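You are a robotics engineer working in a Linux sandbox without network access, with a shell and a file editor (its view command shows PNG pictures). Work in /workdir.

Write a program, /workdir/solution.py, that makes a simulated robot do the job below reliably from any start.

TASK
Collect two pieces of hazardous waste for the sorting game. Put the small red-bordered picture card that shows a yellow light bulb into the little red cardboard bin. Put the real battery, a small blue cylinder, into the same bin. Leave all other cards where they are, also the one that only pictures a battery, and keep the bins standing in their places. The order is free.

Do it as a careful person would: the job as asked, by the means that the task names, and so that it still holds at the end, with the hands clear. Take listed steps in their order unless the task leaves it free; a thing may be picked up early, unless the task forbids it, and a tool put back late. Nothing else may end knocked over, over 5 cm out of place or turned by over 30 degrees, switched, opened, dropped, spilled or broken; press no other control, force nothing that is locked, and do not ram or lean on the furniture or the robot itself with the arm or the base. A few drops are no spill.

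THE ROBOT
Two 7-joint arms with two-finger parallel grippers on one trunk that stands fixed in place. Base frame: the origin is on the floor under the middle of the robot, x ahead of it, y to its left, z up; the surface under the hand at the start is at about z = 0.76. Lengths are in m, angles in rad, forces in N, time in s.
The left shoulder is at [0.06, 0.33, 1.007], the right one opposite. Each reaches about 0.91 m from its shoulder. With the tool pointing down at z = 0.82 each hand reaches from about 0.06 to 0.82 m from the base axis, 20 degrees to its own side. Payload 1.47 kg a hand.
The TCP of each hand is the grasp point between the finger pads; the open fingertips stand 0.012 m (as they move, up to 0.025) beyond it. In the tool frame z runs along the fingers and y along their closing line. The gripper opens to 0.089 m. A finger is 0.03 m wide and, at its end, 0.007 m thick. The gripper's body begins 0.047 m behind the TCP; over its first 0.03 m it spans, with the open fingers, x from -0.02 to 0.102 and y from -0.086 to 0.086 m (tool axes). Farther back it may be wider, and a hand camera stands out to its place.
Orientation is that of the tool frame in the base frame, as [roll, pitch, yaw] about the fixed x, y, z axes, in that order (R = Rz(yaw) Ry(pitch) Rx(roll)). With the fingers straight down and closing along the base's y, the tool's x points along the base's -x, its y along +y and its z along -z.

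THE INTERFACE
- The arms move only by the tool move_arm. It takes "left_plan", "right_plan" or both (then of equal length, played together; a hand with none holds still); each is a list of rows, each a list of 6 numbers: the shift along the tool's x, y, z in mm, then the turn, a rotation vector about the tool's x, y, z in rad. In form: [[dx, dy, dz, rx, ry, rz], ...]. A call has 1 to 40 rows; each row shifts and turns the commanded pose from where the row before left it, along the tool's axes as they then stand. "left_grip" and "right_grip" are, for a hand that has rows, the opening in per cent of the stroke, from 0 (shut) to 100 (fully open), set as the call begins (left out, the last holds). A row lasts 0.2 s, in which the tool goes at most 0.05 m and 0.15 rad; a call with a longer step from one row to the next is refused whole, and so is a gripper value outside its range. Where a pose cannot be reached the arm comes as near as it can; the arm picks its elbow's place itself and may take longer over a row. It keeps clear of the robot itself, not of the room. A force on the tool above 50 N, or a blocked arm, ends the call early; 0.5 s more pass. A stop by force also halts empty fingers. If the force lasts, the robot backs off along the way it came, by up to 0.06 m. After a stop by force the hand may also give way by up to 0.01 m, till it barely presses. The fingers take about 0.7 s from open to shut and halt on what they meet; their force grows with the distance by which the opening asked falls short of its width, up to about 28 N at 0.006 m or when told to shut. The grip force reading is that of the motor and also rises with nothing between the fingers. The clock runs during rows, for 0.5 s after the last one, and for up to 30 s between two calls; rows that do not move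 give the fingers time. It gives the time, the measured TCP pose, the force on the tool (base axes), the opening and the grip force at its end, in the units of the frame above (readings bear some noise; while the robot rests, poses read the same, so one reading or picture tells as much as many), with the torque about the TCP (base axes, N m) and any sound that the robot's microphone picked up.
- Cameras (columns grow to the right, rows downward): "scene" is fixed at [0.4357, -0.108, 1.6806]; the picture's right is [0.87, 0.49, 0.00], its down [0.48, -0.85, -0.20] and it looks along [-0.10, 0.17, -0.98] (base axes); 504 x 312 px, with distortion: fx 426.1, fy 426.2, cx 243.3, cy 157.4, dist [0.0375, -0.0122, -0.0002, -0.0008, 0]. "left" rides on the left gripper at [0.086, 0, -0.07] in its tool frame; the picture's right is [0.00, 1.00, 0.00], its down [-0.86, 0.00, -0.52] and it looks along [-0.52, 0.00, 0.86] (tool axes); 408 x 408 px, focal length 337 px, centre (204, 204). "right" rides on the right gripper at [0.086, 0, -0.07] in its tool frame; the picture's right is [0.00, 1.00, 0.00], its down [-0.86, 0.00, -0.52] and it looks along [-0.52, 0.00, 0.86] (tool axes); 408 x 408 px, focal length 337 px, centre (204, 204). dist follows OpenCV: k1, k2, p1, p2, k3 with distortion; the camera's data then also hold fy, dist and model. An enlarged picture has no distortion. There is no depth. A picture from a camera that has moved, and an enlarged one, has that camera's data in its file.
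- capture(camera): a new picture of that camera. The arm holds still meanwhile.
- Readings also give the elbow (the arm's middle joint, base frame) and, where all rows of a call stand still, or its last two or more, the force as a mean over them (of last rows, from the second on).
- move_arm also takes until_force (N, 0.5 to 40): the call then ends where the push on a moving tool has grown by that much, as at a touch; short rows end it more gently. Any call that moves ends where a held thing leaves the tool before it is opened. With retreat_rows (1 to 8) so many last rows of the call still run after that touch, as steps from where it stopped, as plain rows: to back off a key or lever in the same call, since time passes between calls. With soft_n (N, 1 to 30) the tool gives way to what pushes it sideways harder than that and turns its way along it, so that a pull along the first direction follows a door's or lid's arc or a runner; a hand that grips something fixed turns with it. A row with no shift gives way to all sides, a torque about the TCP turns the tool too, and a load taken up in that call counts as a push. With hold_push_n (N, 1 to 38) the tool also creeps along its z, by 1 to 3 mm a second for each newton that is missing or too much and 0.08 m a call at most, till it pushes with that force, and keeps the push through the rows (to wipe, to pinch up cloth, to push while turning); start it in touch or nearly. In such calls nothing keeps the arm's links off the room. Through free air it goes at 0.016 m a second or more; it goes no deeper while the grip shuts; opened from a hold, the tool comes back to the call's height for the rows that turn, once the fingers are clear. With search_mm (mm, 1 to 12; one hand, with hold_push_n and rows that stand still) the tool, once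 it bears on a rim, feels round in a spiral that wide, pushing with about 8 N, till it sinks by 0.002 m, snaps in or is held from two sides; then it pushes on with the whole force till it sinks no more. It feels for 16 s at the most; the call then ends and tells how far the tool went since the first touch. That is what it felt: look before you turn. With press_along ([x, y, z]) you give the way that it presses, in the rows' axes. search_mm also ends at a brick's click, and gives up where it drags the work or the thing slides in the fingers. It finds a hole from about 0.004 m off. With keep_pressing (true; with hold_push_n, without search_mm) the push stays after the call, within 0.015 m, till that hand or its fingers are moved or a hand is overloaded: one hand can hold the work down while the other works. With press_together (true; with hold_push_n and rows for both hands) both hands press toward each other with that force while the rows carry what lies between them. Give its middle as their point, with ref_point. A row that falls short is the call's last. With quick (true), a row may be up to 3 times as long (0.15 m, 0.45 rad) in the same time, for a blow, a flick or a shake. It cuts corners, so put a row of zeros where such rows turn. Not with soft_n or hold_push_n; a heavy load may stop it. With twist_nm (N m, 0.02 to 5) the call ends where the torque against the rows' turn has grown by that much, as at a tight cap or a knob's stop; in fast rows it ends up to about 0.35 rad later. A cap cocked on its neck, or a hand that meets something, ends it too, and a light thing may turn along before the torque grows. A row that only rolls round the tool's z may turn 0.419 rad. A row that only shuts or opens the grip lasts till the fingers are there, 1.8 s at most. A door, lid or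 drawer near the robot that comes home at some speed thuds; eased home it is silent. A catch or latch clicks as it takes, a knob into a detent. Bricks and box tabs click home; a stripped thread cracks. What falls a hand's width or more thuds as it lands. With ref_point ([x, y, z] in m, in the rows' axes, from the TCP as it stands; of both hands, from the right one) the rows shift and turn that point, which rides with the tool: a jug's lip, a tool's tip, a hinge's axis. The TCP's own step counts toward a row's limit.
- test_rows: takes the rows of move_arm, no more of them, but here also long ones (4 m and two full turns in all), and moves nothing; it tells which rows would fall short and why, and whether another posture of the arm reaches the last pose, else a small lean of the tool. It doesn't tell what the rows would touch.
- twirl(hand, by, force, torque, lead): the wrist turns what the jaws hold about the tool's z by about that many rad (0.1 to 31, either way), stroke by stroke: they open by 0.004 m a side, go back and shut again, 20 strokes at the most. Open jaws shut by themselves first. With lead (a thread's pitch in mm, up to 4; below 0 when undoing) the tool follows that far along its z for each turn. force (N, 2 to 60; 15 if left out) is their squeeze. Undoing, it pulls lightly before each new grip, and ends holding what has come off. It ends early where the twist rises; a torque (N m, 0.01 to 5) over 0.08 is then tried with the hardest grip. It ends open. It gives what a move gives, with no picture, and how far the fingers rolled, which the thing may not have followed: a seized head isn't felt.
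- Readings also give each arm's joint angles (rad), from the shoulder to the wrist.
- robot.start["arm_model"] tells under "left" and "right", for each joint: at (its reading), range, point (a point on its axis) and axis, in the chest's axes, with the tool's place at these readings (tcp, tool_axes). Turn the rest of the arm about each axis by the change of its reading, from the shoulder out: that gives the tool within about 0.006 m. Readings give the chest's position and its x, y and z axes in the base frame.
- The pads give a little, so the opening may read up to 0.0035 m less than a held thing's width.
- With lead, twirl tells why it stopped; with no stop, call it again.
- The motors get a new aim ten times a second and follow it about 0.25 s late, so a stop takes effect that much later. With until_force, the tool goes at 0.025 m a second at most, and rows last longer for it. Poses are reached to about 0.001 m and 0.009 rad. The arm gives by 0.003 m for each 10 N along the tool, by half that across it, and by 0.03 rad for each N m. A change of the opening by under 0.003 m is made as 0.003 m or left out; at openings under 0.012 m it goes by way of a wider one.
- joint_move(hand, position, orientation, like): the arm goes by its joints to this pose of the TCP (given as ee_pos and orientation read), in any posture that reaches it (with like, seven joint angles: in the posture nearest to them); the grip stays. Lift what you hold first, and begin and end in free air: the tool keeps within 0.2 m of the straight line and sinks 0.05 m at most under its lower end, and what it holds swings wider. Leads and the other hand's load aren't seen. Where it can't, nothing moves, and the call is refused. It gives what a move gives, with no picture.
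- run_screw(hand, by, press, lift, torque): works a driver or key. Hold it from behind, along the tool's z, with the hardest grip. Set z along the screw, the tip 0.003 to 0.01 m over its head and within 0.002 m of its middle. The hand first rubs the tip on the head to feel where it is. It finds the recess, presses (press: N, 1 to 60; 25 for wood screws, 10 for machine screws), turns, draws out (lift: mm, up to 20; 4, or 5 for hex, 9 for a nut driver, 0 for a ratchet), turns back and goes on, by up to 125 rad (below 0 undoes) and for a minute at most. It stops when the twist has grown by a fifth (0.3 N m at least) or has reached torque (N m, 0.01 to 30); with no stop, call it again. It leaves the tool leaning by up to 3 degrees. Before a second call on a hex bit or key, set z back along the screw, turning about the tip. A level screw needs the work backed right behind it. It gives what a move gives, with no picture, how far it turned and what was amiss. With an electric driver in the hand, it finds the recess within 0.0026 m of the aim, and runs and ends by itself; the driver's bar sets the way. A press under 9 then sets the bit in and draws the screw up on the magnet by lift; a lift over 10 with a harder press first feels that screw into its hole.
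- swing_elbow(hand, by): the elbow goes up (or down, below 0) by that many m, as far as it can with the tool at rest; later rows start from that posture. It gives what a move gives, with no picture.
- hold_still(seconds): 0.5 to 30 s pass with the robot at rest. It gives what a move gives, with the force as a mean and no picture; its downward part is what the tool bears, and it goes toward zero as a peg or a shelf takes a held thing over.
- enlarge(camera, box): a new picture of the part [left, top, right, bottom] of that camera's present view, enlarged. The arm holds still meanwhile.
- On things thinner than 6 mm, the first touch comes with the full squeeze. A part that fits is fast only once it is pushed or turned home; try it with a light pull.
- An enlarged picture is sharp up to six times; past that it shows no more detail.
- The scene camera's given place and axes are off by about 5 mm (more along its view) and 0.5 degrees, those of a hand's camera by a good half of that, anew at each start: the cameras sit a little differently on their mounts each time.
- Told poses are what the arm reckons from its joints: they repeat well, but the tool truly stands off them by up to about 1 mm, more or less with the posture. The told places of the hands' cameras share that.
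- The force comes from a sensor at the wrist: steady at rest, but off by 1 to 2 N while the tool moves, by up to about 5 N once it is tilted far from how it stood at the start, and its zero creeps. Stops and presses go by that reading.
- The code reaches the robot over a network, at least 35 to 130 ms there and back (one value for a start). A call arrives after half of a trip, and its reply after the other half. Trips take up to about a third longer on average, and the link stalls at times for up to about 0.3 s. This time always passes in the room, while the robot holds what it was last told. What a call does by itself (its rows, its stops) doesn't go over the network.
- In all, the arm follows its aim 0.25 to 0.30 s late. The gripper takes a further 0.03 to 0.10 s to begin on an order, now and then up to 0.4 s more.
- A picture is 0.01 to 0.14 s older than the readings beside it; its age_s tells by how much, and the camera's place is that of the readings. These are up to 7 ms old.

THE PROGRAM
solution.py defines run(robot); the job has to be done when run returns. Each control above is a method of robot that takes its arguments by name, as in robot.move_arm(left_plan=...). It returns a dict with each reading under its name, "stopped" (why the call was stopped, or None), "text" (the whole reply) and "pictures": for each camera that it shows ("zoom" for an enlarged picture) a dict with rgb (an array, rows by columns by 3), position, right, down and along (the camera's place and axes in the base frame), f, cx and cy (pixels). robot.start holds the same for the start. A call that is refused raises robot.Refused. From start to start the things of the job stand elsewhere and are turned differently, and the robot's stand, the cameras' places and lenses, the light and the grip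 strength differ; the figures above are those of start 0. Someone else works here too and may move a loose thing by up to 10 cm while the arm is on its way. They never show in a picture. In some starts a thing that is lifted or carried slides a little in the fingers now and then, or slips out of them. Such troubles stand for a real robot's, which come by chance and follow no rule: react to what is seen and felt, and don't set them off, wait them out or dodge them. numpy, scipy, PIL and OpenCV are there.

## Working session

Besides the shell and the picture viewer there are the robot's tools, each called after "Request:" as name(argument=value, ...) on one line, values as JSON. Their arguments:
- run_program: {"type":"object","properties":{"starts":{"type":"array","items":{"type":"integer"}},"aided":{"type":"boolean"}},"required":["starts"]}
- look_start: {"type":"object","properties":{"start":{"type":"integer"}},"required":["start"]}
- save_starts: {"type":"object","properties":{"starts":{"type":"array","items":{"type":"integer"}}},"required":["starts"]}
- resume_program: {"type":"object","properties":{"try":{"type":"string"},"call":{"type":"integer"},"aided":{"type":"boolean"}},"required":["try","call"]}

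Start 0 reads:
clock: 0.0
left_ee_pos: [0.36, 0.1536, 1.1015]
left_orientation: [3.141, -0.002, 3.141]
left_force: [0.0, 0.0, 0.0]
left_ft_torque: [0.0, 0.0, 0.0]
left_width: 0.0888
left_grip_force: 0.1
left_joint angles: [1.061, -0.478, -0.394, 2.068, -0.178, 1.522, -2.426]
left_elbow: [0.0331, 0.42, 1.2891]
right_ee_pos: [0.3687, -0.1314, 1.1278]
right_orientation: [3.14, 0.0, -3.14]
right_force: [0.0, 0.0, 0.0]
right_ft_torque: [0.0, 0.0, 0.0]
right_width: 0.0888
right_grip_force: 0.0
right_joint angles: [0.988, -0.377, -0.319, 1.932, -0.115, 1.569, -2.456]
right_elbow: [0.04, -0.3909, 1.2981]
chest position: [0.0001, 0.0, 1.0069]
chest axes: [[1.0, -0.0002, 0.0], [0.0002, 1.0, 0.0], [0.0, 0.0, 1.0]]
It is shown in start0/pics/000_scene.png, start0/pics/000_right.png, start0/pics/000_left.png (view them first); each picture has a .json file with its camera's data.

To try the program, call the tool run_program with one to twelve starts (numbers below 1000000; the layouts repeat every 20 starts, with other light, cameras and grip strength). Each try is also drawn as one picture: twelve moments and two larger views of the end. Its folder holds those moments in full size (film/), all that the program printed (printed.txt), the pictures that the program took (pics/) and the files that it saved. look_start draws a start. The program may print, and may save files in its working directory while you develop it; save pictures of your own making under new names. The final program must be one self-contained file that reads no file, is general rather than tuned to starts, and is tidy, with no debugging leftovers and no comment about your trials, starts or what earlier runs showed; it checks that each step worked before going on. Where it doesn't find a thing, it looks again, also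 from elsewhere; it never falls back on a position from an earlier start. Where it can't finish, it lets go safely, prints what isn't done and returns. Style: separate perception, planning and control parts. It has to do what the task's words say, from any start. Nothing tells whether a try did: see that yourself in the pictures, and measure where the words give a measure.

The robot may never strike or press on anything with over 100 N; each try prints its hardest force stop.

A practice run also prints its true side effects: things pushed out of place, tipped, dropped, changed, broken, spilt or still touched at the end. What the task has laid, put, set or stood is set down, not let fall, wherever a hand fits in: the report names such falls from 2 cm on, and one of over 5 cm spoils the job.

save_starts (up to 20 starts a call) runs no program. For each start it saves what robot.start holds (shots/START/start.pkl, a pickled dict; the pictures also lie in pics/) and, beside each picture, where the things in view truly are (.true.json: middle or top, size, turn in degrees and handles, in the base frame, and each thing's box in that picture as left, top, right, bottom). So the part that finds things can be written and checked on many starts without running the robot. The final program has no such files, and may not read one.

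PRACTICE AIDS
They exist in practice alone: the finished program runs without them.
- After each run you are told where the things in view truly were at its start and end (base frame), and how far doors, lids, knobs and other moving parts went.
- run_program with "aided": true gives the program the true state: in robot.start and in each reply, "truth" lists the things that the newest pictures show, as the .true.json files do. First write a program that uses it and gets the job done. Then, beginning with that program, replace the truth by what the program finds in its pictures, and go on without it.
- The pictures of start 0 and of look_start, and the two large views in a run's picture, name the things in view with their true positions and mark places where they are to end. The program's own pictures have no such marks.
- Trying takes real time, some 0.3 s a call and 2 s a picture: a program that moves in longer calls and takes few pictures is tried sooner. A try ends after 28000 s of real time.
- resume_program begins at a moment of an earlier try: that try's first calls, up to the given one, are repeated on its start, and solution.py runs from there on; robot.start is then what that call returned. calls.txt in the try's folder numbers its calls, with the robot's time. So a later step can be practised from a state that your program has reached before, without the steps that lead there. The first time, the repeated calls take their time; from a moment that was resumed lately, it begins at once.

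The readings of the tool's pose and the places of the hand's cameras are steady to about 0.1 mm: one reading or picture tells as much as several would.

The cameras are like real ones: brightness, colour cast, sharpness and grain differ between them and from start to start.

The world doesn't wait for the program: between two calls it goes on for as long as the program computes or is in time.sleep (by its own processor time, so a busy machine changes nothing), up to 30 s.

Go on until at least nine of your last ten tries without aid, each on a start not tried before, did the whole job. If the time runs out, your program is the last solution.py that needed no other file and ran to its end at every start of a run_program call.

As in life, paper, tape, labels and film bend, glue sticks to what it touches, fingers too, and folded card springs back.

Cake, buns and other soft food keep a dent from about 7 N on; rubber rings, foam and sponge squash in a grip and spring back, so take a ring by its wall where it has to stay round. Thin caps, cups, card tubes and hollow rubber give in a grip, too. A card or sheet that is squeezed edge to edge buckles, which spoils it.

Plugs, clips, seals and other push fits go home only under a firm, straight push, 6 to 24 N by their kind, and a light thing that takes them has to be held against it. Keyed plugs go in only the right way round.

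```bash
cd /workdir; ls -laR . | head -50; cat start0/pics/*.json; nproc; python3 -c "import cv2, scipy, numpy; print(cv2.__version__, scipy.__version__, numpy.__version__)"
```

```text
.:
total 16
drwxr-xr-x  4 agent agent 4096 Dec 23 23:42 .
drwxr-xr-x 22 root  root  4096 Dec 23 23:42 ..
drwxr-xr-x  2 agent agent 4096 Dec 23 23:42 pics
drwxr-xr-x  3 agent agent 4096 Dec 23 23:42 start0

./pics:
total 8
drwxr-xr-x 2 agent agent 4096 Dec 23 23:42 .
drwxr-xr-x 4 agent agent 4096 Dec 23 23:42 ..

./start0:
total 12
drwxr-xr-x 3 agent agent 4096 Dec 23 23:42 .
drwxr-xr-x 4 agent agent 4096 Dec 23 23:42 ..
drwxr-xr-x 2 agent agent 4096 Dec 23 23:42 pics

./start0/pics:
total 736
drwxr-xr-x 2 agent agent   4096 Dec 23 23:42 .
drwxr-xr-x 3 agent agent   4096 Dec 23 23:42 ..
-rw-r--r-- 1 agent agent    197 Jan  1  1970 000_left.json
-rw-r--r-- 1 agent agent 242052 Jan  1  1970 000_left.png
-rw-r--r-- 1 agent agent    196 Jan  1  1970 000_right.json
-rw-r--r-- 1 agent agent 236308 Jan  1  1970 000_right.png
-rw-r--r-- 1 agent agent    276 Jan  1  1970 000_scene.json
-rw-r--r-- 1 agent agent 246118 Jan  1  1970 000_scene.png
{"position": [0.2747, 0.1539, 1.1712], "right": [0.0005, 1.0, -0.0004], "down": [0.8564, -0.0003, 0.5164], "along": [0.5164, -0.0007, -0.8564], "f": 337.2, "cx": 204.0, "cy": 204.0, "age_s": 0.122}{"position": [0.2826, -0.1316, 1.1975], "right": [-0.0017, 1.0, 0.0018], "down": [0.8561, 0.0005, 0.5169], "along": [0.5169, 0.0024, -0.8561], "f": 337.2, "cx": 204.0, "cy": 204.0, "age_s": 0.116}{"position": [0.4357, -0.108, 1.6806], "right": [0.8701, 0.4929, 0.0], "down": [0.4832, -0.8531, -0.197], "along": [-0.0971, 0.1714, -0.9804], "f": 426.1, "cx": 243.3, "cy": 157.4, "fy": 426.2, "dist": [0.0375, -0.0122, -0.0002, -0.0008, 0], "model": "radial", "age_s": 0.115}2
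4.12.0 1.16.1 2.3.5
```

View /workdir/start0/pics/000_scene.png

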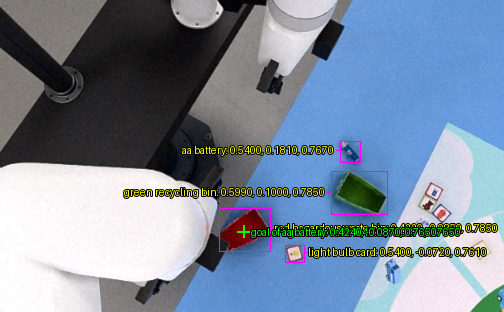

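View /workdir/start0/pics/000_right.png

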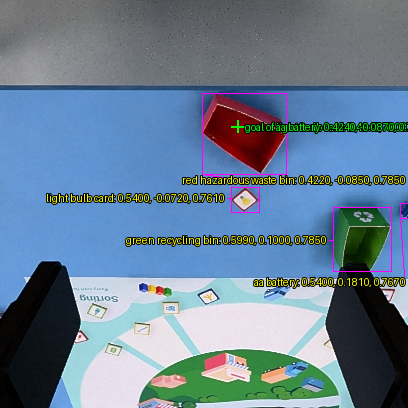

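View /workdir/start0/pics/000_left.png

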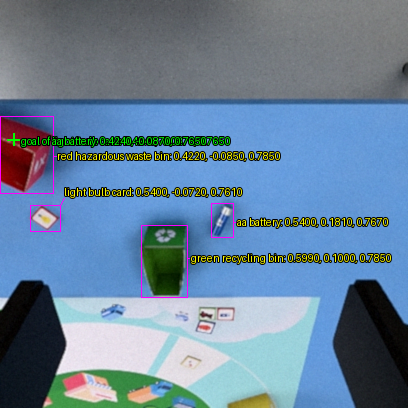

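Request:
save_starts(starts=[0,1,2,3,4,5,6,7,8,9,10,11,12,13,14,15,16,17,18,19])

```text
shots/0: start.pkl, pics/000_scene.true.json, pics/000_right.true.json, pics/000_left.true.json
shots/1: start.pkl, pics/000_scene.true.json, pics/000_right.true.json, pics/000_left.true.json
shots/2: start.pkl, pics/000_scene.true.json, pics/000_right.true.json, pics/000_left.true.json
shots/3: start.pkl, pics/000_scene.true.json, pics/000_right.true.json, pics/000_left.true.json
shots/4: start.pkl, pics/000_scene.true.json, pics/000_right.true.json, pics/000_left.true.json
shots/5: start.pkl, pics/000_scene.true.json, pics/000_right.true.json, pics/000_left.true.json
shots/6: start.pkl, pics/000_scene.true.json, pics/000_right.true.json, pics/000_left.true.json
shots/7: start.pkl, pics/000_scene.true.json, pics/000_right.true.json, pics/000_left.true.json
shots/8: start.pkl, pics/000_scene.true.json, pics/000_right.true.json, pics/000_left.true.json
shots/9: start.pkl, pics/000_scene.true.json, pics/000_right.true.json, pics/000_left.true.json
shots/10: start.pkl, pics/000_scene.true.json, pics/000_right.true.json, pics/000_left.true.json
shots/11: start.pkl, pics/000_scene.true.json, pics/000_right.true.json, pics/000_left.true.json
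shots/12: start.pkl, pics/000_scene.true.json, pics/000_right.true.json, pics/000_left.true.json
shots/13: start.pkl, pics/000_scene.true.json, pics/000_right.true.json, pics/000_left.true.json
shots/14: start.pkl, pics/000_scene.true.json, pics/000_right.true.json, pics/000_left.true.json
shots/15: start.pkl, pics/000_scene.true.json, pics/000_right.true.json, pics/000_left.true.json
shots/16: start.pkl, pics/000_scene.true.json, pics/000_right.true.json, pics/000_left.true.json
shots/17: start.pkl, pics/000_scene.true.json, pics/000_right.true.json, pics/000_left.true.json
shots/18: start.pkl, pics/000_scene.true.json, pics/000_right.true.json, pics/000_left.true.json
shots/19: start.pkl, pics/000_scene.true.json, pics/000_right.true.json, pics/000_left.true.json
```

```bash
cd /workdir; ls shots/0 shots/0/pics; cat shots/0/pics/*true.json; python3 -c "
import pickle
s=pickle.load(open('shots/0/start.pkl','rb'))
for k,v in s.items():
    if k!='pictures': print(k,repr(v))
for c,p in s['pictures'].items(): print(c,{k:(v if k!='rgb' else (v.shape,v.dtype)) for k,v in p.items()})
"
```

```text
shots/0:
pics
start.pkl

shots/0/pics:
000_left.json
000_left.png
000_left.true.json
000_right.json
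000_right.png
000_right.true.json
000_scene.json
000_scene.png
000_scene.true.json
{"time_s": 0.0, "things": [{"name": "light bulb card", "centre": [0.54, -0.072, 0.761], "size": [0.03, 0.03, 0.003], "yaw": -46.0, "tilt": 0, "foot_top_z": [0.76, 0.763], "box": [30, 205, 60, 231]}, {"name": "red hazardous waste bin", "centre": [0.422, -0.085, 0.785], "size": [0.062, 0.096, 0.05], "yaw": 150.0, "tilt": 0, "foot_top_z": [0.76, 0.81], "box": [0, 116, 53, 193]}, {"name": "aa battery", "centre": [0.54, 0.181, 0.767], "size": [0.05, 0.014, 0.015], "yaw": -20.0, "tilt": 0, "foot_top_z": [0.76, 0.774], "box": [211, 203, 233, 237]}, {"name": "green recycling bin", "centre": [0.599, 0.1, 0.785], "size": [0.059, 0.093, 0.05], "yaw": -90.0, "tilt": 0, "foot_top_z": [0.76, 0.81], "box": [141, 225, 187, 297]}]}{"time_s": 0.0, "things": [{"name": "light bulb card", "centre": [0.54, -0.072, 0.761], "size": [0.03, 0.03, 0.003], "yaw": -46.0, "tilt": 0, "foot_top_z": [0.76, 0.763], "box": [231, 187, 259, 212]}, {"name": "red hazardous waste bin", "centre": [0.422, -0.085, 0.785], "size": [0.062, 0.096, 0.05], "yaw": 150.0, "tilt": 0, "foot_top_z": [0.76, 0.81], "box": [202, 93, 286, 174]}, {"name": "aa battery", "centre": [0.54, 0.181, 0.767], "size": [0.05, 0.014, 0.015], "yaw": -20.0, "tilt": 0, "foot_top_z": [0.76, 0.774], "box": [400, 203, 408, 218]}, {"name": "green recycling bin", "centre": [0.599, 0.1, 0.785], "size": [0.059, 0.093, 0.05], "yaw": -90.0, "tilt": 0, "foot_top_z": [0.76, 0.81], "box": [333, 207, 391, 271]}]}{"time_s": 0.0, "things": [{"name": "light bulb card", "centre": [0.54, -0.072, 0.761], "size": [0.03, 0.03, 0.003], "yaw": -46.0, "tilt": 0, "foot_top_z": [0.76, 0.763], "box": [285, 245, 304, 262]}, {"name": "red hazardous waste bin", "centre": [0.422, -0.085, 0.785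], "size": [0.062, 0.096, 0.05], "yaw": 150.0, "tilt": 0, "foot_top_z": [0.76, 0.81], "box": [219, 208, 270, 251]}, {"name": "aa battery", "centre": [0.54, 0.181, 0.767], "size": [0.05, 0.014, 0.015], "yaw": -20.0, "tilt": 0, "foot_top_z": [0.76, 0.774], "box": [340, 141, 360, 162]}, {"name": "green recycling bin", "centre": [0.599, 0.1, 0.785], "size": [0.059, 0.093, 0.05], "yaw": -90.0, "tilt": 0, "foot_top_z": [0.76, 0.81], "box": [331, 171, 387, 214]}]}stopped None
text 'clock: 0.0\nleft_ee_pos: [0.36, 0.1536, 1.1015]\nleft_orientation: [3.141, -0.002, 3.141]\nleft_force: [0.0, 0.0, 0.0]\nleft_ft_torque: [0.0, 0.0, 0.0]\nleft_width: 0.0888\nleft_grip_force: 0.1\nleft_joint angles: [1.061, -0.478, -0.394, 2.068, -0.178, 1.522, -2.426]\nleft_elbow: [0.0331, 0.42, 1.2891]\nright_ee_pos: [0.3687, -0.1314, 1.1278]\nright_orientation: [3.14, 0.0, -3.14]\nright_force: [0.0, 0.0, 0.0]\nright_ft_torque: [0.0, 0.0, 0.0]\nright_width: 0.0888\nright_grip_force: 0.0\nright_joint angles: [0.988, -0.377, -0.319, 1.932, -0.115, 1.569, -2.456]\nright_elbow: [0.04, -0.3909, 1.2981]\nchest position: [0.0001, 0.0, 1.0069]\nchest axes: [[1.0, -0.0002, 0.0], [0.0002, 1.0, 0.0], [0.0, 0.0, 1.0]]'
clock 0.0
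left_ee_pos [0.36, 0.1536, 1.1015]
left_orientation [3.141, -0.002, 3.141]
left_force [0.0, 0.0, 0.0]
left_ft_torque [0.0, 0.0, 0.0]
left_width 0.0888
left_grip_force 0.1
left_joint angles [1.061, -0.478, -0.394, 2.068, -0.178, 1.522, -2.426]
left_elbow [0.0331, 0.42, 1.2891]
right_ee_pos [0.3687, -0.1314, 1.1278]
right_orientation [3.14, 0.0, -3.14]
right_force [0.0, 0.0, 0.0]
right_ft_torque [0.0, 0.0, 0.0]
right_width 0.0888
right_grip_force 0.0
right_joint angles [0.988, -0.377, -0.319, 1.932, -0.115, 1.569, -2.456]
right_elbow [0.04, -0.3909, 1.2981]
chest position [0.0001, 0.0, 1.0069]
chest axes [[1.0, -0.0002, 0.0], [0.0002, 1.0, 0.0], [0.0, 0.0, 1.0]]
arm_model {'left': {'at': [1.06064, -0.47874, -0.39497, 2.06856, -0.1775, 1.52123, -2.42688], 'range': [[-3.05433, 3.05433], [-2.02458, 2.05949], [-3.05433, 3.05433], [-0.05236, 3.15905], [-3.05433, 3.05433], [-1.65806, 3.10669], [-3.05433, 3.05433]], 'point': [[0.06, 0.33, 0.0], [0.06, 0.33, 0.0], [-0.0059, 0.4478, 0.2601], [0.0327, 0.4201, 0.2824], [0.3029, 0.2037, 0.3413], [0.3029, 0.2037, 0.3413], [0.3601, 0.1538, 0.2443]], 'axis': [[0.0, 0.0, -1.0], [0.8726, 0.4884, 0.0], [0.225, -0.402, -0.8876], [0.6386, 0.7488, -0.1773], [-0.754, 0.6549, 0.0502], [0.6557, 0.755, -0.001], [0.0011, 0.0003, 1.0]], 'slides': [False, False, False, False, False, False, False], 'tcp': [0.36, 0.1538, 0.0945], 'tool_axes': [[-1.0, 0.0003, 0.0011], [0.0003, 1.0, -0.0003], [-0.0011, -0.0003, -1.0]]}, 'right': {'at': [0.98733, -0.37786, -0.32009, 1.93156, -0.11502, 1.56957, -2.45533], 'range': [[-3.05433, 3.05433], [-2.02458, 2.05949], [-3.05433, 3.05433], [-0.05236, 3.15905], [-3.05433, 3.05433], [-1.65806, 3.10669], [-3.05433, 3.05433]], 'point': [[0.06, -0.33, 0.0], [0.06, -0.33, 0.0], [0.0004, -0.4202, 0.2723], [0.0397, -0.3907, 0.2907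], [0.31, -0.18, 0.3675], [0.31, -0.18, 0.3675], [0.3687, -0.1316, 0.2706]], 'axis': [[0.0, 0.0, 1.0], [-0.8345, 0.551, 0.0], [-0.2033, -0.3079, 0.9295], [-0.631, 0.7671, 0.1161], [0.7723, 0.6353, -0.0005], [-0.6353, 0.7723, 0.0014], [-0.0004, 0.0015, -1.0]], 'slides': [False, False, False, False, False, False, False], 'tcp': [0.3686, -0.1313, 0.1208], 'tool_axes': [[-1.0, -0.0021, 0.0004], [-0.0021, 1.0, 0.0015], [-0.0004, 0.0015, -1.0]]}}
scene {'position': array([ 0.4357, -0.108 ,  1.6806]), 'right': array([0.8701, 0.4929, 0.    ]), 'down': array([ 0.4832, -0.8531, -0.197 ]), 'along': array([-0.0971,  0.1714, -0.9804]), 'f': 426.1, 'cx': 243.3, 'cy': 157.4, 'fy': 426.2, 'dist': array([ 0.0375, -0.0122, -0.0002, -0.0008,  0.    ]), 'model': 'radial', 'age_s': 0.115, 'rgb': ((312, 504, 3), dtype('uint8'))}
right {'position': array([ 0.2826, -0.1316,  1.1975]), 'right': array([-0.0017,  1.    ,  0.0018]), 'down': array([8.561e-01, 5.000e-04, 5.169e-01]), 'along': array([ 0.5169,  0.0024, -0.8561]), 'f': 337.2, 'cx': 204.0, 'cy': 204.0, 'age_s': 0.116, 'rgb': ((408, 408, 3), dtype('uint8'))}
left {'position': array([0.2747, 0.1539, 1.1712]), 'right': array([ 5.e-04,  1.e+00, -4.e-04]), 'down': array([ 8.564e-01, -3.000e-04,  5.164e-01]), 'along': array([ 5.164e-01, -7.000e-04, -8.564e-01]), 'f': 337.2, 'cx': 204.0, 'cy': 204.0, 'age_s': 0.122, 'rgb': ((408, 408, 3), dtype('uint8'))}
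```

```bash
cd /workdir; mkdir -p dev; cat > dev/mont.py <<'E'
import pickle,cv2,numpy as np,json
for g in range(5):
    rows=[]
    for i in range(g*4,g*4+4):
        s=pickle.load(open(f'shots/{i}/start.pkl','rb'))
        ims=[]
        for c in ['scene','right','left']:
            im=np.array(s['pictures'][c]['rgb'])
            im=cv2.resize(im,(int(im.shape[1]*408/im.shape[0]),408),interpolation=cv2.INTER_CUBIC)
            ims.append(im)
        r=np.hstack(ims); cv2.putText(r,str(i),(5,25),0,1,(255,255,0),2); rows.append(r)
    cv2.imwrite(f'dev/m{g}.png',np.vstack(rows)[:,:,::-1])
for i in range(20):
    s=pickle.load(open(f'shots/{i}/start.pkl','rb'))
    print(i,s['left_ee_pos'],s['right_ee_pos'],s['chest position'],s['pictures']['scene']['position'])
    seen={}
    for c in ['scene','right','left']:
        t=json.load(open(f'shots/{i}/pics/000_{c}.true.json'))
        for o in (t if isinstance(t,list) else t.get('things',t)):
            seen[o['name']]={k:v for k,v in o.items() if k not in('box','name')}
    for k,v in seen.items(): print('   ',k,v)
E
python3 dev/mont.py
```

```text
0 [0.36, 0.1536, 1.1015] [0.3687, -0.1314, 1.1278] [0.0001, 0.0, 1.0069] [ 0.4357 -0.108   1.6806]
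    light bulb card {'centre': [0.54, -0.072, 0.761], 'size': [0.03, 0.03, 0.003], 'yaw': -46.0, 'tilt': 0, 'foot_top_z': [0.76, 0.763]}
    red hazardous waste bin {'centre': [0.422, -0.085, 0.785], 'size': [0.062, 0.096, 0.05], 'yaw': 150.0, 'tilt': 0, 'foot_top_z': [0.76, 0.81]}
    aa battery {'centre': [0.54, 0.181, 0.767], 'size': [0.05, 0.014, 0.015], 'yaw': -20.0, 'tilt': 0, 'foot_top_z': [0.76, 0.774]}
    green recycling bin {'centre': [0.599, 0.1, 0.785], 'size': [0.059, 0.093, 0.05], 'yaw': -90.0, 'tilt': 0, 'foot_top_z': [0.76, 0.81]}
1 [0.4482, 0.1148, 1.0525] [0.4068, -0.2968, 1.0515] [0.0, -0.0, 1.007] [0.4284 0.0081 1.7733]
    light bulb card {'centre': [0.603, -0.38, 0.761], 'size': [0.03, 0.03, 0.003], 'yaw': 155.0, 'tilt': 0, 'foot_top_z': [0.76, 0.763]}
    red hazardous waste bin {'centre': [0.5, -0.12, 0.785], 'size': [0.062, 0.096, 0.05], 'yaw': -119.0, 'tilt': 0, 'foot_top_z': [0.76, 0.81]}
    aa battery {'centre': [0.533, 0.107, 0.767], 'size': [0.05, 0.014, 0.015], 'yaw': 136.0, 'tilt': 0, 'foot_top_z': [0.76, 0.774]}
    green recycling bin {'centre': [0.649, 0.1, 0.785], 'size': [0.059, 0.093, 0.05], 'yaw': -90.0, 'tilt': 0, 'foot_top_z': [0.76, 0.81]}
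    teddy card {'centre': [0.788, 0.161, 0.762], 'size': [0.03, 0.03, 0.003], 'yaw': -92.0, 'tilt': 0, 'foot_top_z': [0.76, 0.763]}
2 [0.3576, 0.16, 1.1298] [0.3831, -0.0806, 1.1254] [-0.0001, 0.0, 1.0069] [ 0.5658 -0.1639  1.75  ]
    light bulb card {'centre': [0.61, -0.169, 0.761], 'size': [0.03, 0.03, 0.003], 'yaw': -13.0, 'tilt': 0, 'foot_top_z': [0.76, 0.763]}
    red hazardous waste bin {'centre': [0.518, -0.101, 0.785], 'size': [0.062, 0.096, 0.05], 'yaw': -76.0, 'tilt': 0, 'foot_top_z': [0.76, 0.81]}
    aa battery {'centre': [0.587, 0.454, 0.767], 'size': [0.05, 0.014, 0.015], 'yaw': 16.0, 'tilt': 0, 'foot_top_z': [0.76, 0.774]}
    green recycling bin {'centre': [0.599, 0.1, 0.785], 'size': [0.059, 0.093, 0.05], 'yaw': -90.0, 'tilt': 0, 'foot_top_z': [0.76, 0.81]}
3 [0.4364, 0.1542, 1.0544] [0.4158, -0.203, 1.0399] [-0.0001, -0.0001, 1.0069] [ 0.3731 -0.2516  1.738 ]
    light bulb card {'centre': [0.521, -0.334, 0.761], 'size': [0.03, 0.03, 0.003], 'yaw': 147.0, 'tilt': 0, 'foot_top_z': [0.76, 0.763]}
    red hazardous waste bin {'centre': [0.51, 0.108, 0.785], 'size': [0.062, 0.096, 0.05], 'yaw': 87.0, 'tilt': 0, 'foot_top_z': [0.76, 0.81]}
    aa battery {'centre': [0.662, 0.173, 0.767], 'size': [0.05, 0.014, 0.015], 'yaw': -32.0, 'tilt': 0, 'foot_top_z': [0.76, 0.774]}
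    green recycling bin {'centre': [0.649, 0.1, 0.785], 'size': [0.059, 0.093, 0.05], 'yaw': -90.0, 'tilt': 0, 'foot_top_z': [0.76, 0.81]}
4 [0.3573, 0.1606, 1.0925] [0.4146, -0.2063, 1.0632] [-0.0001, 0.0, 1.0071] [ 0.8011 -0.0291  1.6908]
    light bulb card {'centre': [0.536, -0.129, 0.761], 'size': [0.03, 0.03, 0.003], 'yaw': 114.0, 'tilt': 0, 'foot_top_z': [0.76, 0.763]}
    red hazardous waste bin {'centre': [0.721, -0.159, 0.785], 'size': [0.062, 0.096, 0.05], 'yaw': -108.0, 'tilt': 0, 'foot_top_z': [0.76, 0.81]}
    aa battery {'centre': [0.557, 0.158, 0.767], 'size': [0.05, 0.014, 0.015], 'yaw': 119.0, 'tilt': 0, 'foot_top_z': [0.76, 0.774]}
5 [0.386, 0.0657, 1.1249] [0.3584, -0.2928, 1.1281] [0.0001, 0.0001, 1.0069] [ 0.3806 -0.1854  1.7664]
    light bulb card {'centre': [0.523, -0.167, 0.761], 'size': [0.03, 0.03, 0.003], 'yaw': -79.0, 'tilt': 0, 'foot_top_z': [0.76, 0.763]}
    red hazardous waste bin {'centre': [0.652, -0.307, 0.785], 'size': [0.062, 0.096, 0.05], 'yaw': 55.0, 'tilt': 0, 'foot_top_z': [0.76, 0.81]}
    aa battery {'centre': [0.448, 0.057, 0.767], 'size': [0.05, 0.014, 0.015], 'yaw': 124.0, 'tilt': 0, 'foot_top_z': [0.76, 0.774]}
    green recycling bin {'centre': [0.649, 0.05, 0.785], 'size': [0.059, 0.093, 0.05], 'yaw': -90.0, 'tilt': 0, 'foot_top_z': [0.76, 0.81]}
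6 [0.3908, 0.2473, 1.0498] [0.394, -0.551, 1.0669] [0.0, 0.0001, 1.007] [ 0.5074 -0.0461  1.8912]
    light bulb card {'centre': [0.605, -0.102, 0.761], 'size': [0.03, 0.03, 0.003], 'yaw': 159.0, 'tilt': 0, 'foot_top_z': [0.76, 0.763]}
    red hazardous waste bin {'centre': [0.509, 0.009, 0.785], 'size': [0.062, 0.096, 0.05], 'yaw': -73.0, 'tilt': 0, 'foot_top_z': [0.76, 0.81]}
    aa battery {'centre': [0.498, 0.36, 0.767], 'size': [0.05, 0.014, 0.015], 'yaw': 160.0, 'tilt': 0, 'foot_top_z': [0.76, 0.774]}
    green recycling bin {'centre': [0.649, 0.15, 0.785], 'size': [0.059, 0.093, 0.05], 'yaw': -90.0, 'tilt': 0, 'foot_top_z': [0.76, 0.81]}
7 [0.4568, 0.0742, 1.0369] [0.4192, -0.2653, 1.0654] [-0.0, 0.0001, 1.0069] [0.4651 0.0946 1.7857]
    light bulb card {'centre': [0.624, -0.418, 0.761], 'size': [0.03, 0.03, 0.003], 'yaw': -8.0, 'tilt': 0, 'foot_top_z': [0.76, 0.763]}
    red hazardous waste bin {'centre': [0.615, -0.219, 0.785], 'size': [0.062, 0.096, 0.05], 'yaw': 47.0, 'tilt': 0, 'foot_top_z': [0.76, 0.81]}
    aa battery {'centre': [0.58, 0.181, 0.767], 'size': [0.05, 0.014, 0.015], 'yaw': 14.0, 'tilt': 0, 'foot_top_z': [0.76, 0.774]}
    green recycling bin {'centre': [0.699, 0.1, 0.785], 'size': [0.059, 0.093, 0.05], 'yaw': -90.0, 'tilt': 0, 'foot_top_z': [0.76, 0.81]}
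8 [0.4258, 0.1816, 1.0821] [0.3662, -0.1384, 1.1208] [0.0002, -0.0, 1.007] [0.6854 0.0545 1.6823]
    light bulb card {'centre': [0.652, -0.14, 0.761], 'size': [0.03, 0.03, 0.003], 'yaw': 169.0, 'tilt': 0, 'foot_top_z': [0.76, 0.763]}
    red hazardous waste bin {'centre': [0.558, -0.093, 0.785], 'size': [0.062, 0.096, 0.05], 'yaw': -53.0, 'tilt': 0, 'foot_top_z': [0.76, 0.81]}
    aa battery {'centre': [0.577, 0.162, 0.767], 'size': [0.05, 0.014, 0.015], 'yaw': 37.0, 'tilt': 0, 'foot_top_z': [0.76, 0.774]}
    green recycling bin {'centre': [0.699, 0.101, 0.785], 'size': [0.059, 0.093, 0.05], 'yaw': -90.0, 'tilt': 0, 'foot_top_z': [0.76, 0.81]}
9 [0.3712, 0.1252, 1.1142] [0.3878, -0.253, 1.0593] [0.0002, -0.0, 1.007] [0.6994 0.1051 1.7627]
    light bulb card {'centre': [0.468, -0.423, 0.761], 'size': [0.03, 0.03, 0.003], 'yaw': 73.0, 'tilt': 0, 'foot_top_z': [0.76, 0.763]}
    red hazardous waste bin {'centre': [0.474, -0.08, 0.785], 'size': [0.062, 0.096, 0.05], 'yaw': 34.0, 'tilt': 0, 'foot_top_z': [0.76, 0.81]}
    aa battery {'centre': [0.533, 0.288, 0.767], 'size': [0.05, 0.014, 0.015], 'yaw': 136.0, 'tilt': 0, 'foot_top_z': [0.76, 0.774]}
    green recycling bin {'centre': [0.649, 0.05, 0.785], 'size': [0.059, 0.093, 0.05], 'yaw': -90.0, 'tilt': 0, 'foot_top_z': [0.76, 0.81]}
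10 [0.3715, 0.1238, 1.0692] [0.4297, -0.1716, 1.0773] [0.0, -0.0001, 1.0069] [0.3068 0.3008 2.0221]
    light bulb card {'centre': [0.529, 0.0, 0.761], 'size': [0.03, 0.03, 0.003], 'yaw': 9.0, 'tilt': 0, 'foot_top_z': [0.76, 0.763]}
    red hazardous waste bin {'centre': [0.556, -0.157, 0.785], 'size': [0.062, 0.096, 0.05], 'yaw': 146.0, 'tilt': 0, 'foot_top_z': [0.76, 0.81]}
    aa battery {'centre': [0.451, 0.186, 0.767], 'size': [0.05, 0.014, 0.015], 'yaw': 168.0, 'tilt': 0, 'foot_top_z': [0.76, 0.774]}
    green recycling bin {'centre': [0.649, 0.15, 0.785], 'size': [0.059, 0.093, 0.05], 'yaw': -90.0, 'tilt': 0, 'foot_top_z': [0.76, 0.81]}
11 [0.3608, 0.1525, 1.1072] [0.354, -0.602, 1.0839] [0.0001, 0.0001, 1.0069] [0.4734 0.0237 1.95  ]
    light bulb card {'centre': [0.616, -0.331, 0.761], 'size': [0.03, 0.03, 0.003], 'yaw': 38.0, 'tilt': 0, 'foot_top_z': [0.76, 0.763]}
    red hazardous waste bin {'centre': [0.576, -0.087, 0.785], 'size': [0.062, 0.096, 0.05], 'yaw': 43.0, 'tilt': 0, 'foot_top_z': [0.76, 0.81]}
    aa battery {'centre': [0.55, 0.425, 0.767], 'size': [0.05, 0.014, 0.015], 'yaw': 132.0, 'tilt': 0, 'foot_top_z': [0.76, 0.774]}
    green recycling bin {'centre': [0.599, 0.1, 0.785], 'size': [0.059, 0.093, 0.05], 'yaw': -90.0, 'tilt': 0, 'foot_top_z': [0.76, 0.81]}
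12 [0.3845, 0.2578, 1.1205] [0.4429, -0.1343, 1.0275] [0.0001, -0.0, 1.007] [0.6675 0.232  2.0888]
    light bulb card {'centre': [0.459, -0.217, 0.761], 'size': [0.03, 0.03, 0.003], 'yaw': 86.0, 'tilt': 0, 'foot_top_z': [0.76, 0.763]}
    red hazardous waste bin {'centre': [0.507, 0.012, 0.785], 'size': [0.062, 0.096, 0.05], 'yaw': 154.0, 'tilt': 0, 'foot_top_z': [0.76, 0.81]}
    aa battery {'centre': [0.566, 0.36, 0.767], 'size': [0.05, 0.014, 0.015], 'yaw': -143.0, 'tilt': 0, 'foot_top_z': [0.76, 0.774]}
    green recycling bin {'centre': [0.649, 0.05, 0.785], 'size': [0.059, 0.093, 0.05], 'yaw': -90.0, 'tilt': 0, 'foot_top_z': [0.76, 0.81]}
    banana peel card {'centre': [0.795, -0.175, 0.762], 'size': [0.03, 0.03, 0.003], 'yaw': -59.0, 'tilt': 0, 'foot_top_z': [0.76, 0.763]}
13 [0.3663, 0.138, 1.1233] [0.4536, -0.2236, 1.0335] [-0.0, 0.0001, 1.0072] [0.638  0.2559 1.7606]
    light bulb card {'centre': [0.619, -0.265, 0.761], 'size': [0.03, 0.03, 0.003], 'yaw': -86.0, 'tilt': 0, 'foot_top_z': [0.76, 0.763]}
    red hazardous waste bin {'centre': [0.684, -0.057, 0.785], 'size': [0.062, 0.096, 0.05], 'yaw': -79.0, 'tilt': 0, 'foot_top_z': [0.76, 0.81]}
    aa battery {'centre': [0.468, 0.35, 0.767], 'size': [0.05, 0.014, 0.015], 'yaw': 14.0, 'tilt': 0, 'foot_top_z': [0.76, 0.774]}
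    green recycling bin {'centre': [0.649, 0.15, 0.785], 'size': [0.059, 0.093, 0.05], 'yaw': -90.0, 'tilt': 0, 'foot_top_z': [0.76, 0.81]}
14 [0.4076, 0.2189, 1.1015] [0.3868, -0.562, 1.0583] [0.0, 0.0, 1.007] [ 0.8001 -0.0678  1.8941]
    light bulb card {'centre': [0.713, -0.125, 0.761], 'size': [0.03, 0.03, 0.003], 'yaw': -148.0, 'tilt': 0, 'foot_top_z': [0.76, 0.763]}
    red hazardous waste bin {'centre': [0.605, -0.083, 0.785], 'size': [0.062, 0.096, 0.05], 'yaw': -122.0, 'tilt': 0, 'foot_top_z': [0.76, 0.81]}
    aa battery {'centre': [0.501, 0.45, 0.767], 'size': [0.05, 0.014, 0.015], 'yaw': 148.0, 'tilt': 0, 'foot_top_z': [0.76, 0.774]}
    green recycling bin {'centre': [0.649, 0.101, 0.785], 'size': [0.059, 0.093, 0.05], 'yaw': -90.0, 'tilt': 0, 'foot_top_z': [0.76, 0.81]}
15 [0.4378, 0.1498, 1.0562] [0.4001, -0.2324, 1.0873] [-0.0001, 0.0001, 1.007] [ 0.747  -0.023   1.6652]
    light bulb card {'centre': [0.504, -0.171, 0.761], 'size': [0.03, 0.03, 0.003], 'yaw': -120.0, 'tilt': 0, 'foot_top_z': [0.76, 0.763]}
    red hazardous waste bin {'centre': [0.659, -0.117, 0.785], 'size': [0.062, 0.096, 0.05], 'yaw': -132.0, 'tilt': 0, 'foot_top_z': [0.76, 0.81]}
    aa battery {'centre': [0.51, 0.178, 0.767], 'size': [0.05, 0.014, 0.015], 'yaw': 83.0, 'tilt': 0, 'foot_top_z': [0.76, 0.774]}
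    green recycling bin {'centre': [0.699, 0.05, 0.785], 'size': [0.059, 0.093, 0.05], 'yaw': -90.0, 'tilt': 0, 'foot_top_z': [0.76, 0.81]}
16 [0.3528, 0.1698, 1.0969] [0.3583, -0.158, 1.1197] [0.0, 0.0002, 1.0069] [0.6363 0.0323 1.7535]
    light bulb card {'centre': [0.612, -0.179, 0.761], 'size': [0.03, 0.03, 0.003], 'yaw': 85.0, 'tilt': 0, 'foot_top_z': [0.76, 0.763]}
    red hazardous waste bin {'centre': [0.544, -0.06, 0.785], 'size': [0.062, 0.096, 0.05], 'yaw': 61.0, 'tilt': 0, 'foot_top_z': [0.76, 0.81]}
    aa battery {'centre': [0.717, 0.319, 0.767], 'size': [0.05, 0.014, 0.015], 'yaw': 36.0, 'tilt': 0, 'foot_top_z': [0.76, 0.774]}
    green recycling bin {'centre': [0.649, 0.051, 0.785], 'size': [0.059, 0.093, 0.05], 'yaw': -90.0, 'tilt': 0, 'foot_top_z': [0.76, 0.81]}
17 [0.3854, 0.0687, 1.1267] [0.4083, -0.218, 1.1013] [0.0001, -0.0002, 1.0068] [ 0.72   -0.2928  1.6493]
    light bulb card {'centre': [0.624, -0.292, 0.761], 'size': [0.03, 0.03, 0.003], 'yaw': 163.0, 'tilt': 0, 'foot_top_z': [0.76, 0.763]}
    red hazardous waste bin {'centre': [0.618, -0.069, 0.785], 'size': [0.062, 0.096, 0.05], 'yaw': -51.0, 'tilt': 0, 'foot_top_z': [0.76, 0.81]}
    aa battery {'centre': [0.549, 0.024, 0.767], 'size': [0.05, 0.014, 0.015], 'yaw': -69.0, 'tilt': 0, 'foot_top_z': [0.76, 0.774]}
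    green recycling bin {'centre': [0.649, 0.1, 0.785], 'size': [0.059, 0.093, 0.05], 'yaw': -90.0, 'tilt': 0, 'foot_top_z': [0.76, 0.81]}
18 [0.3682, 0.133, 1.1072] [0.4083, -0.2189, 1.0899] [-0.0002, -0.0001, 1.0069] [ 0.7976 -0.0853  1.7093]
    light bulb card {'centre': [0.583, -0.071, 0.761], 'size': [0.03, 0.03, 0.003], 'yaw': 101.0, 'tilt': 0, 'foot_top_z': [0.76, 0.763]}
    red hazardous waste bin {'centre': [0.668, -0.259, 0.785], 'size': [0.062, 0.096, 0.05], 'yaw': 52.0, 'tilt': 0, 'foot_top_z': [0.76, 0.81]}
    aa battery {'centre': [0.664, 0.192, 0.767], 'size': [0.05, 0.014, 0.015], 'yaw': -100.0, 'tilt': 0, 'foot_top_z': [0.76, 0.774]}
    green recycling bin {'centre': [0.649, 0.05, 0.785], 'size': [0.059, 0.093, 0.05], 'yaw': -90.0, 'tilt': 0, 'foot_top_z': [0.76, 0.81]}
19 [0.3653, 0.1407, 1.0892] [0.4317, -0.1662, 1.0222] [-0.0001, -0.0001, 1.0071] [ 0.6866 -0.0837  1.7624]
    light bulb card {'centre': [0.66, -0.219, 0.761], 'size': [0.03, 0.03, 0.003], 'yaw': -100.0, 'tilt': 0, 'foot_top_z': [0.76, 0.763]}
    red hazardous waste bin {'centre': [0.6, -0.04, 0.785], 'size': [0.062, 0.096, 0.05], 'yaw': -107.0, 'tilt': 0, 'foot_top_z': [0.76, 0.81]}
    aa battery {'centre': [0.597, 0.357, 0.767], 'size': [0.05, 0.014, 0.015], 'yaw': 55.0, 'tilt': 0, 'foot_top_z': [0.76, 0.774]}
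    green recycling bin {'centre': [0.699, 0.1, 0.785], 'size': [0.059, 0.093, 0.05], 'yaw': -90.0, 'tilt': 0, 'foot_top_z': [0.76, 0.81]}
```

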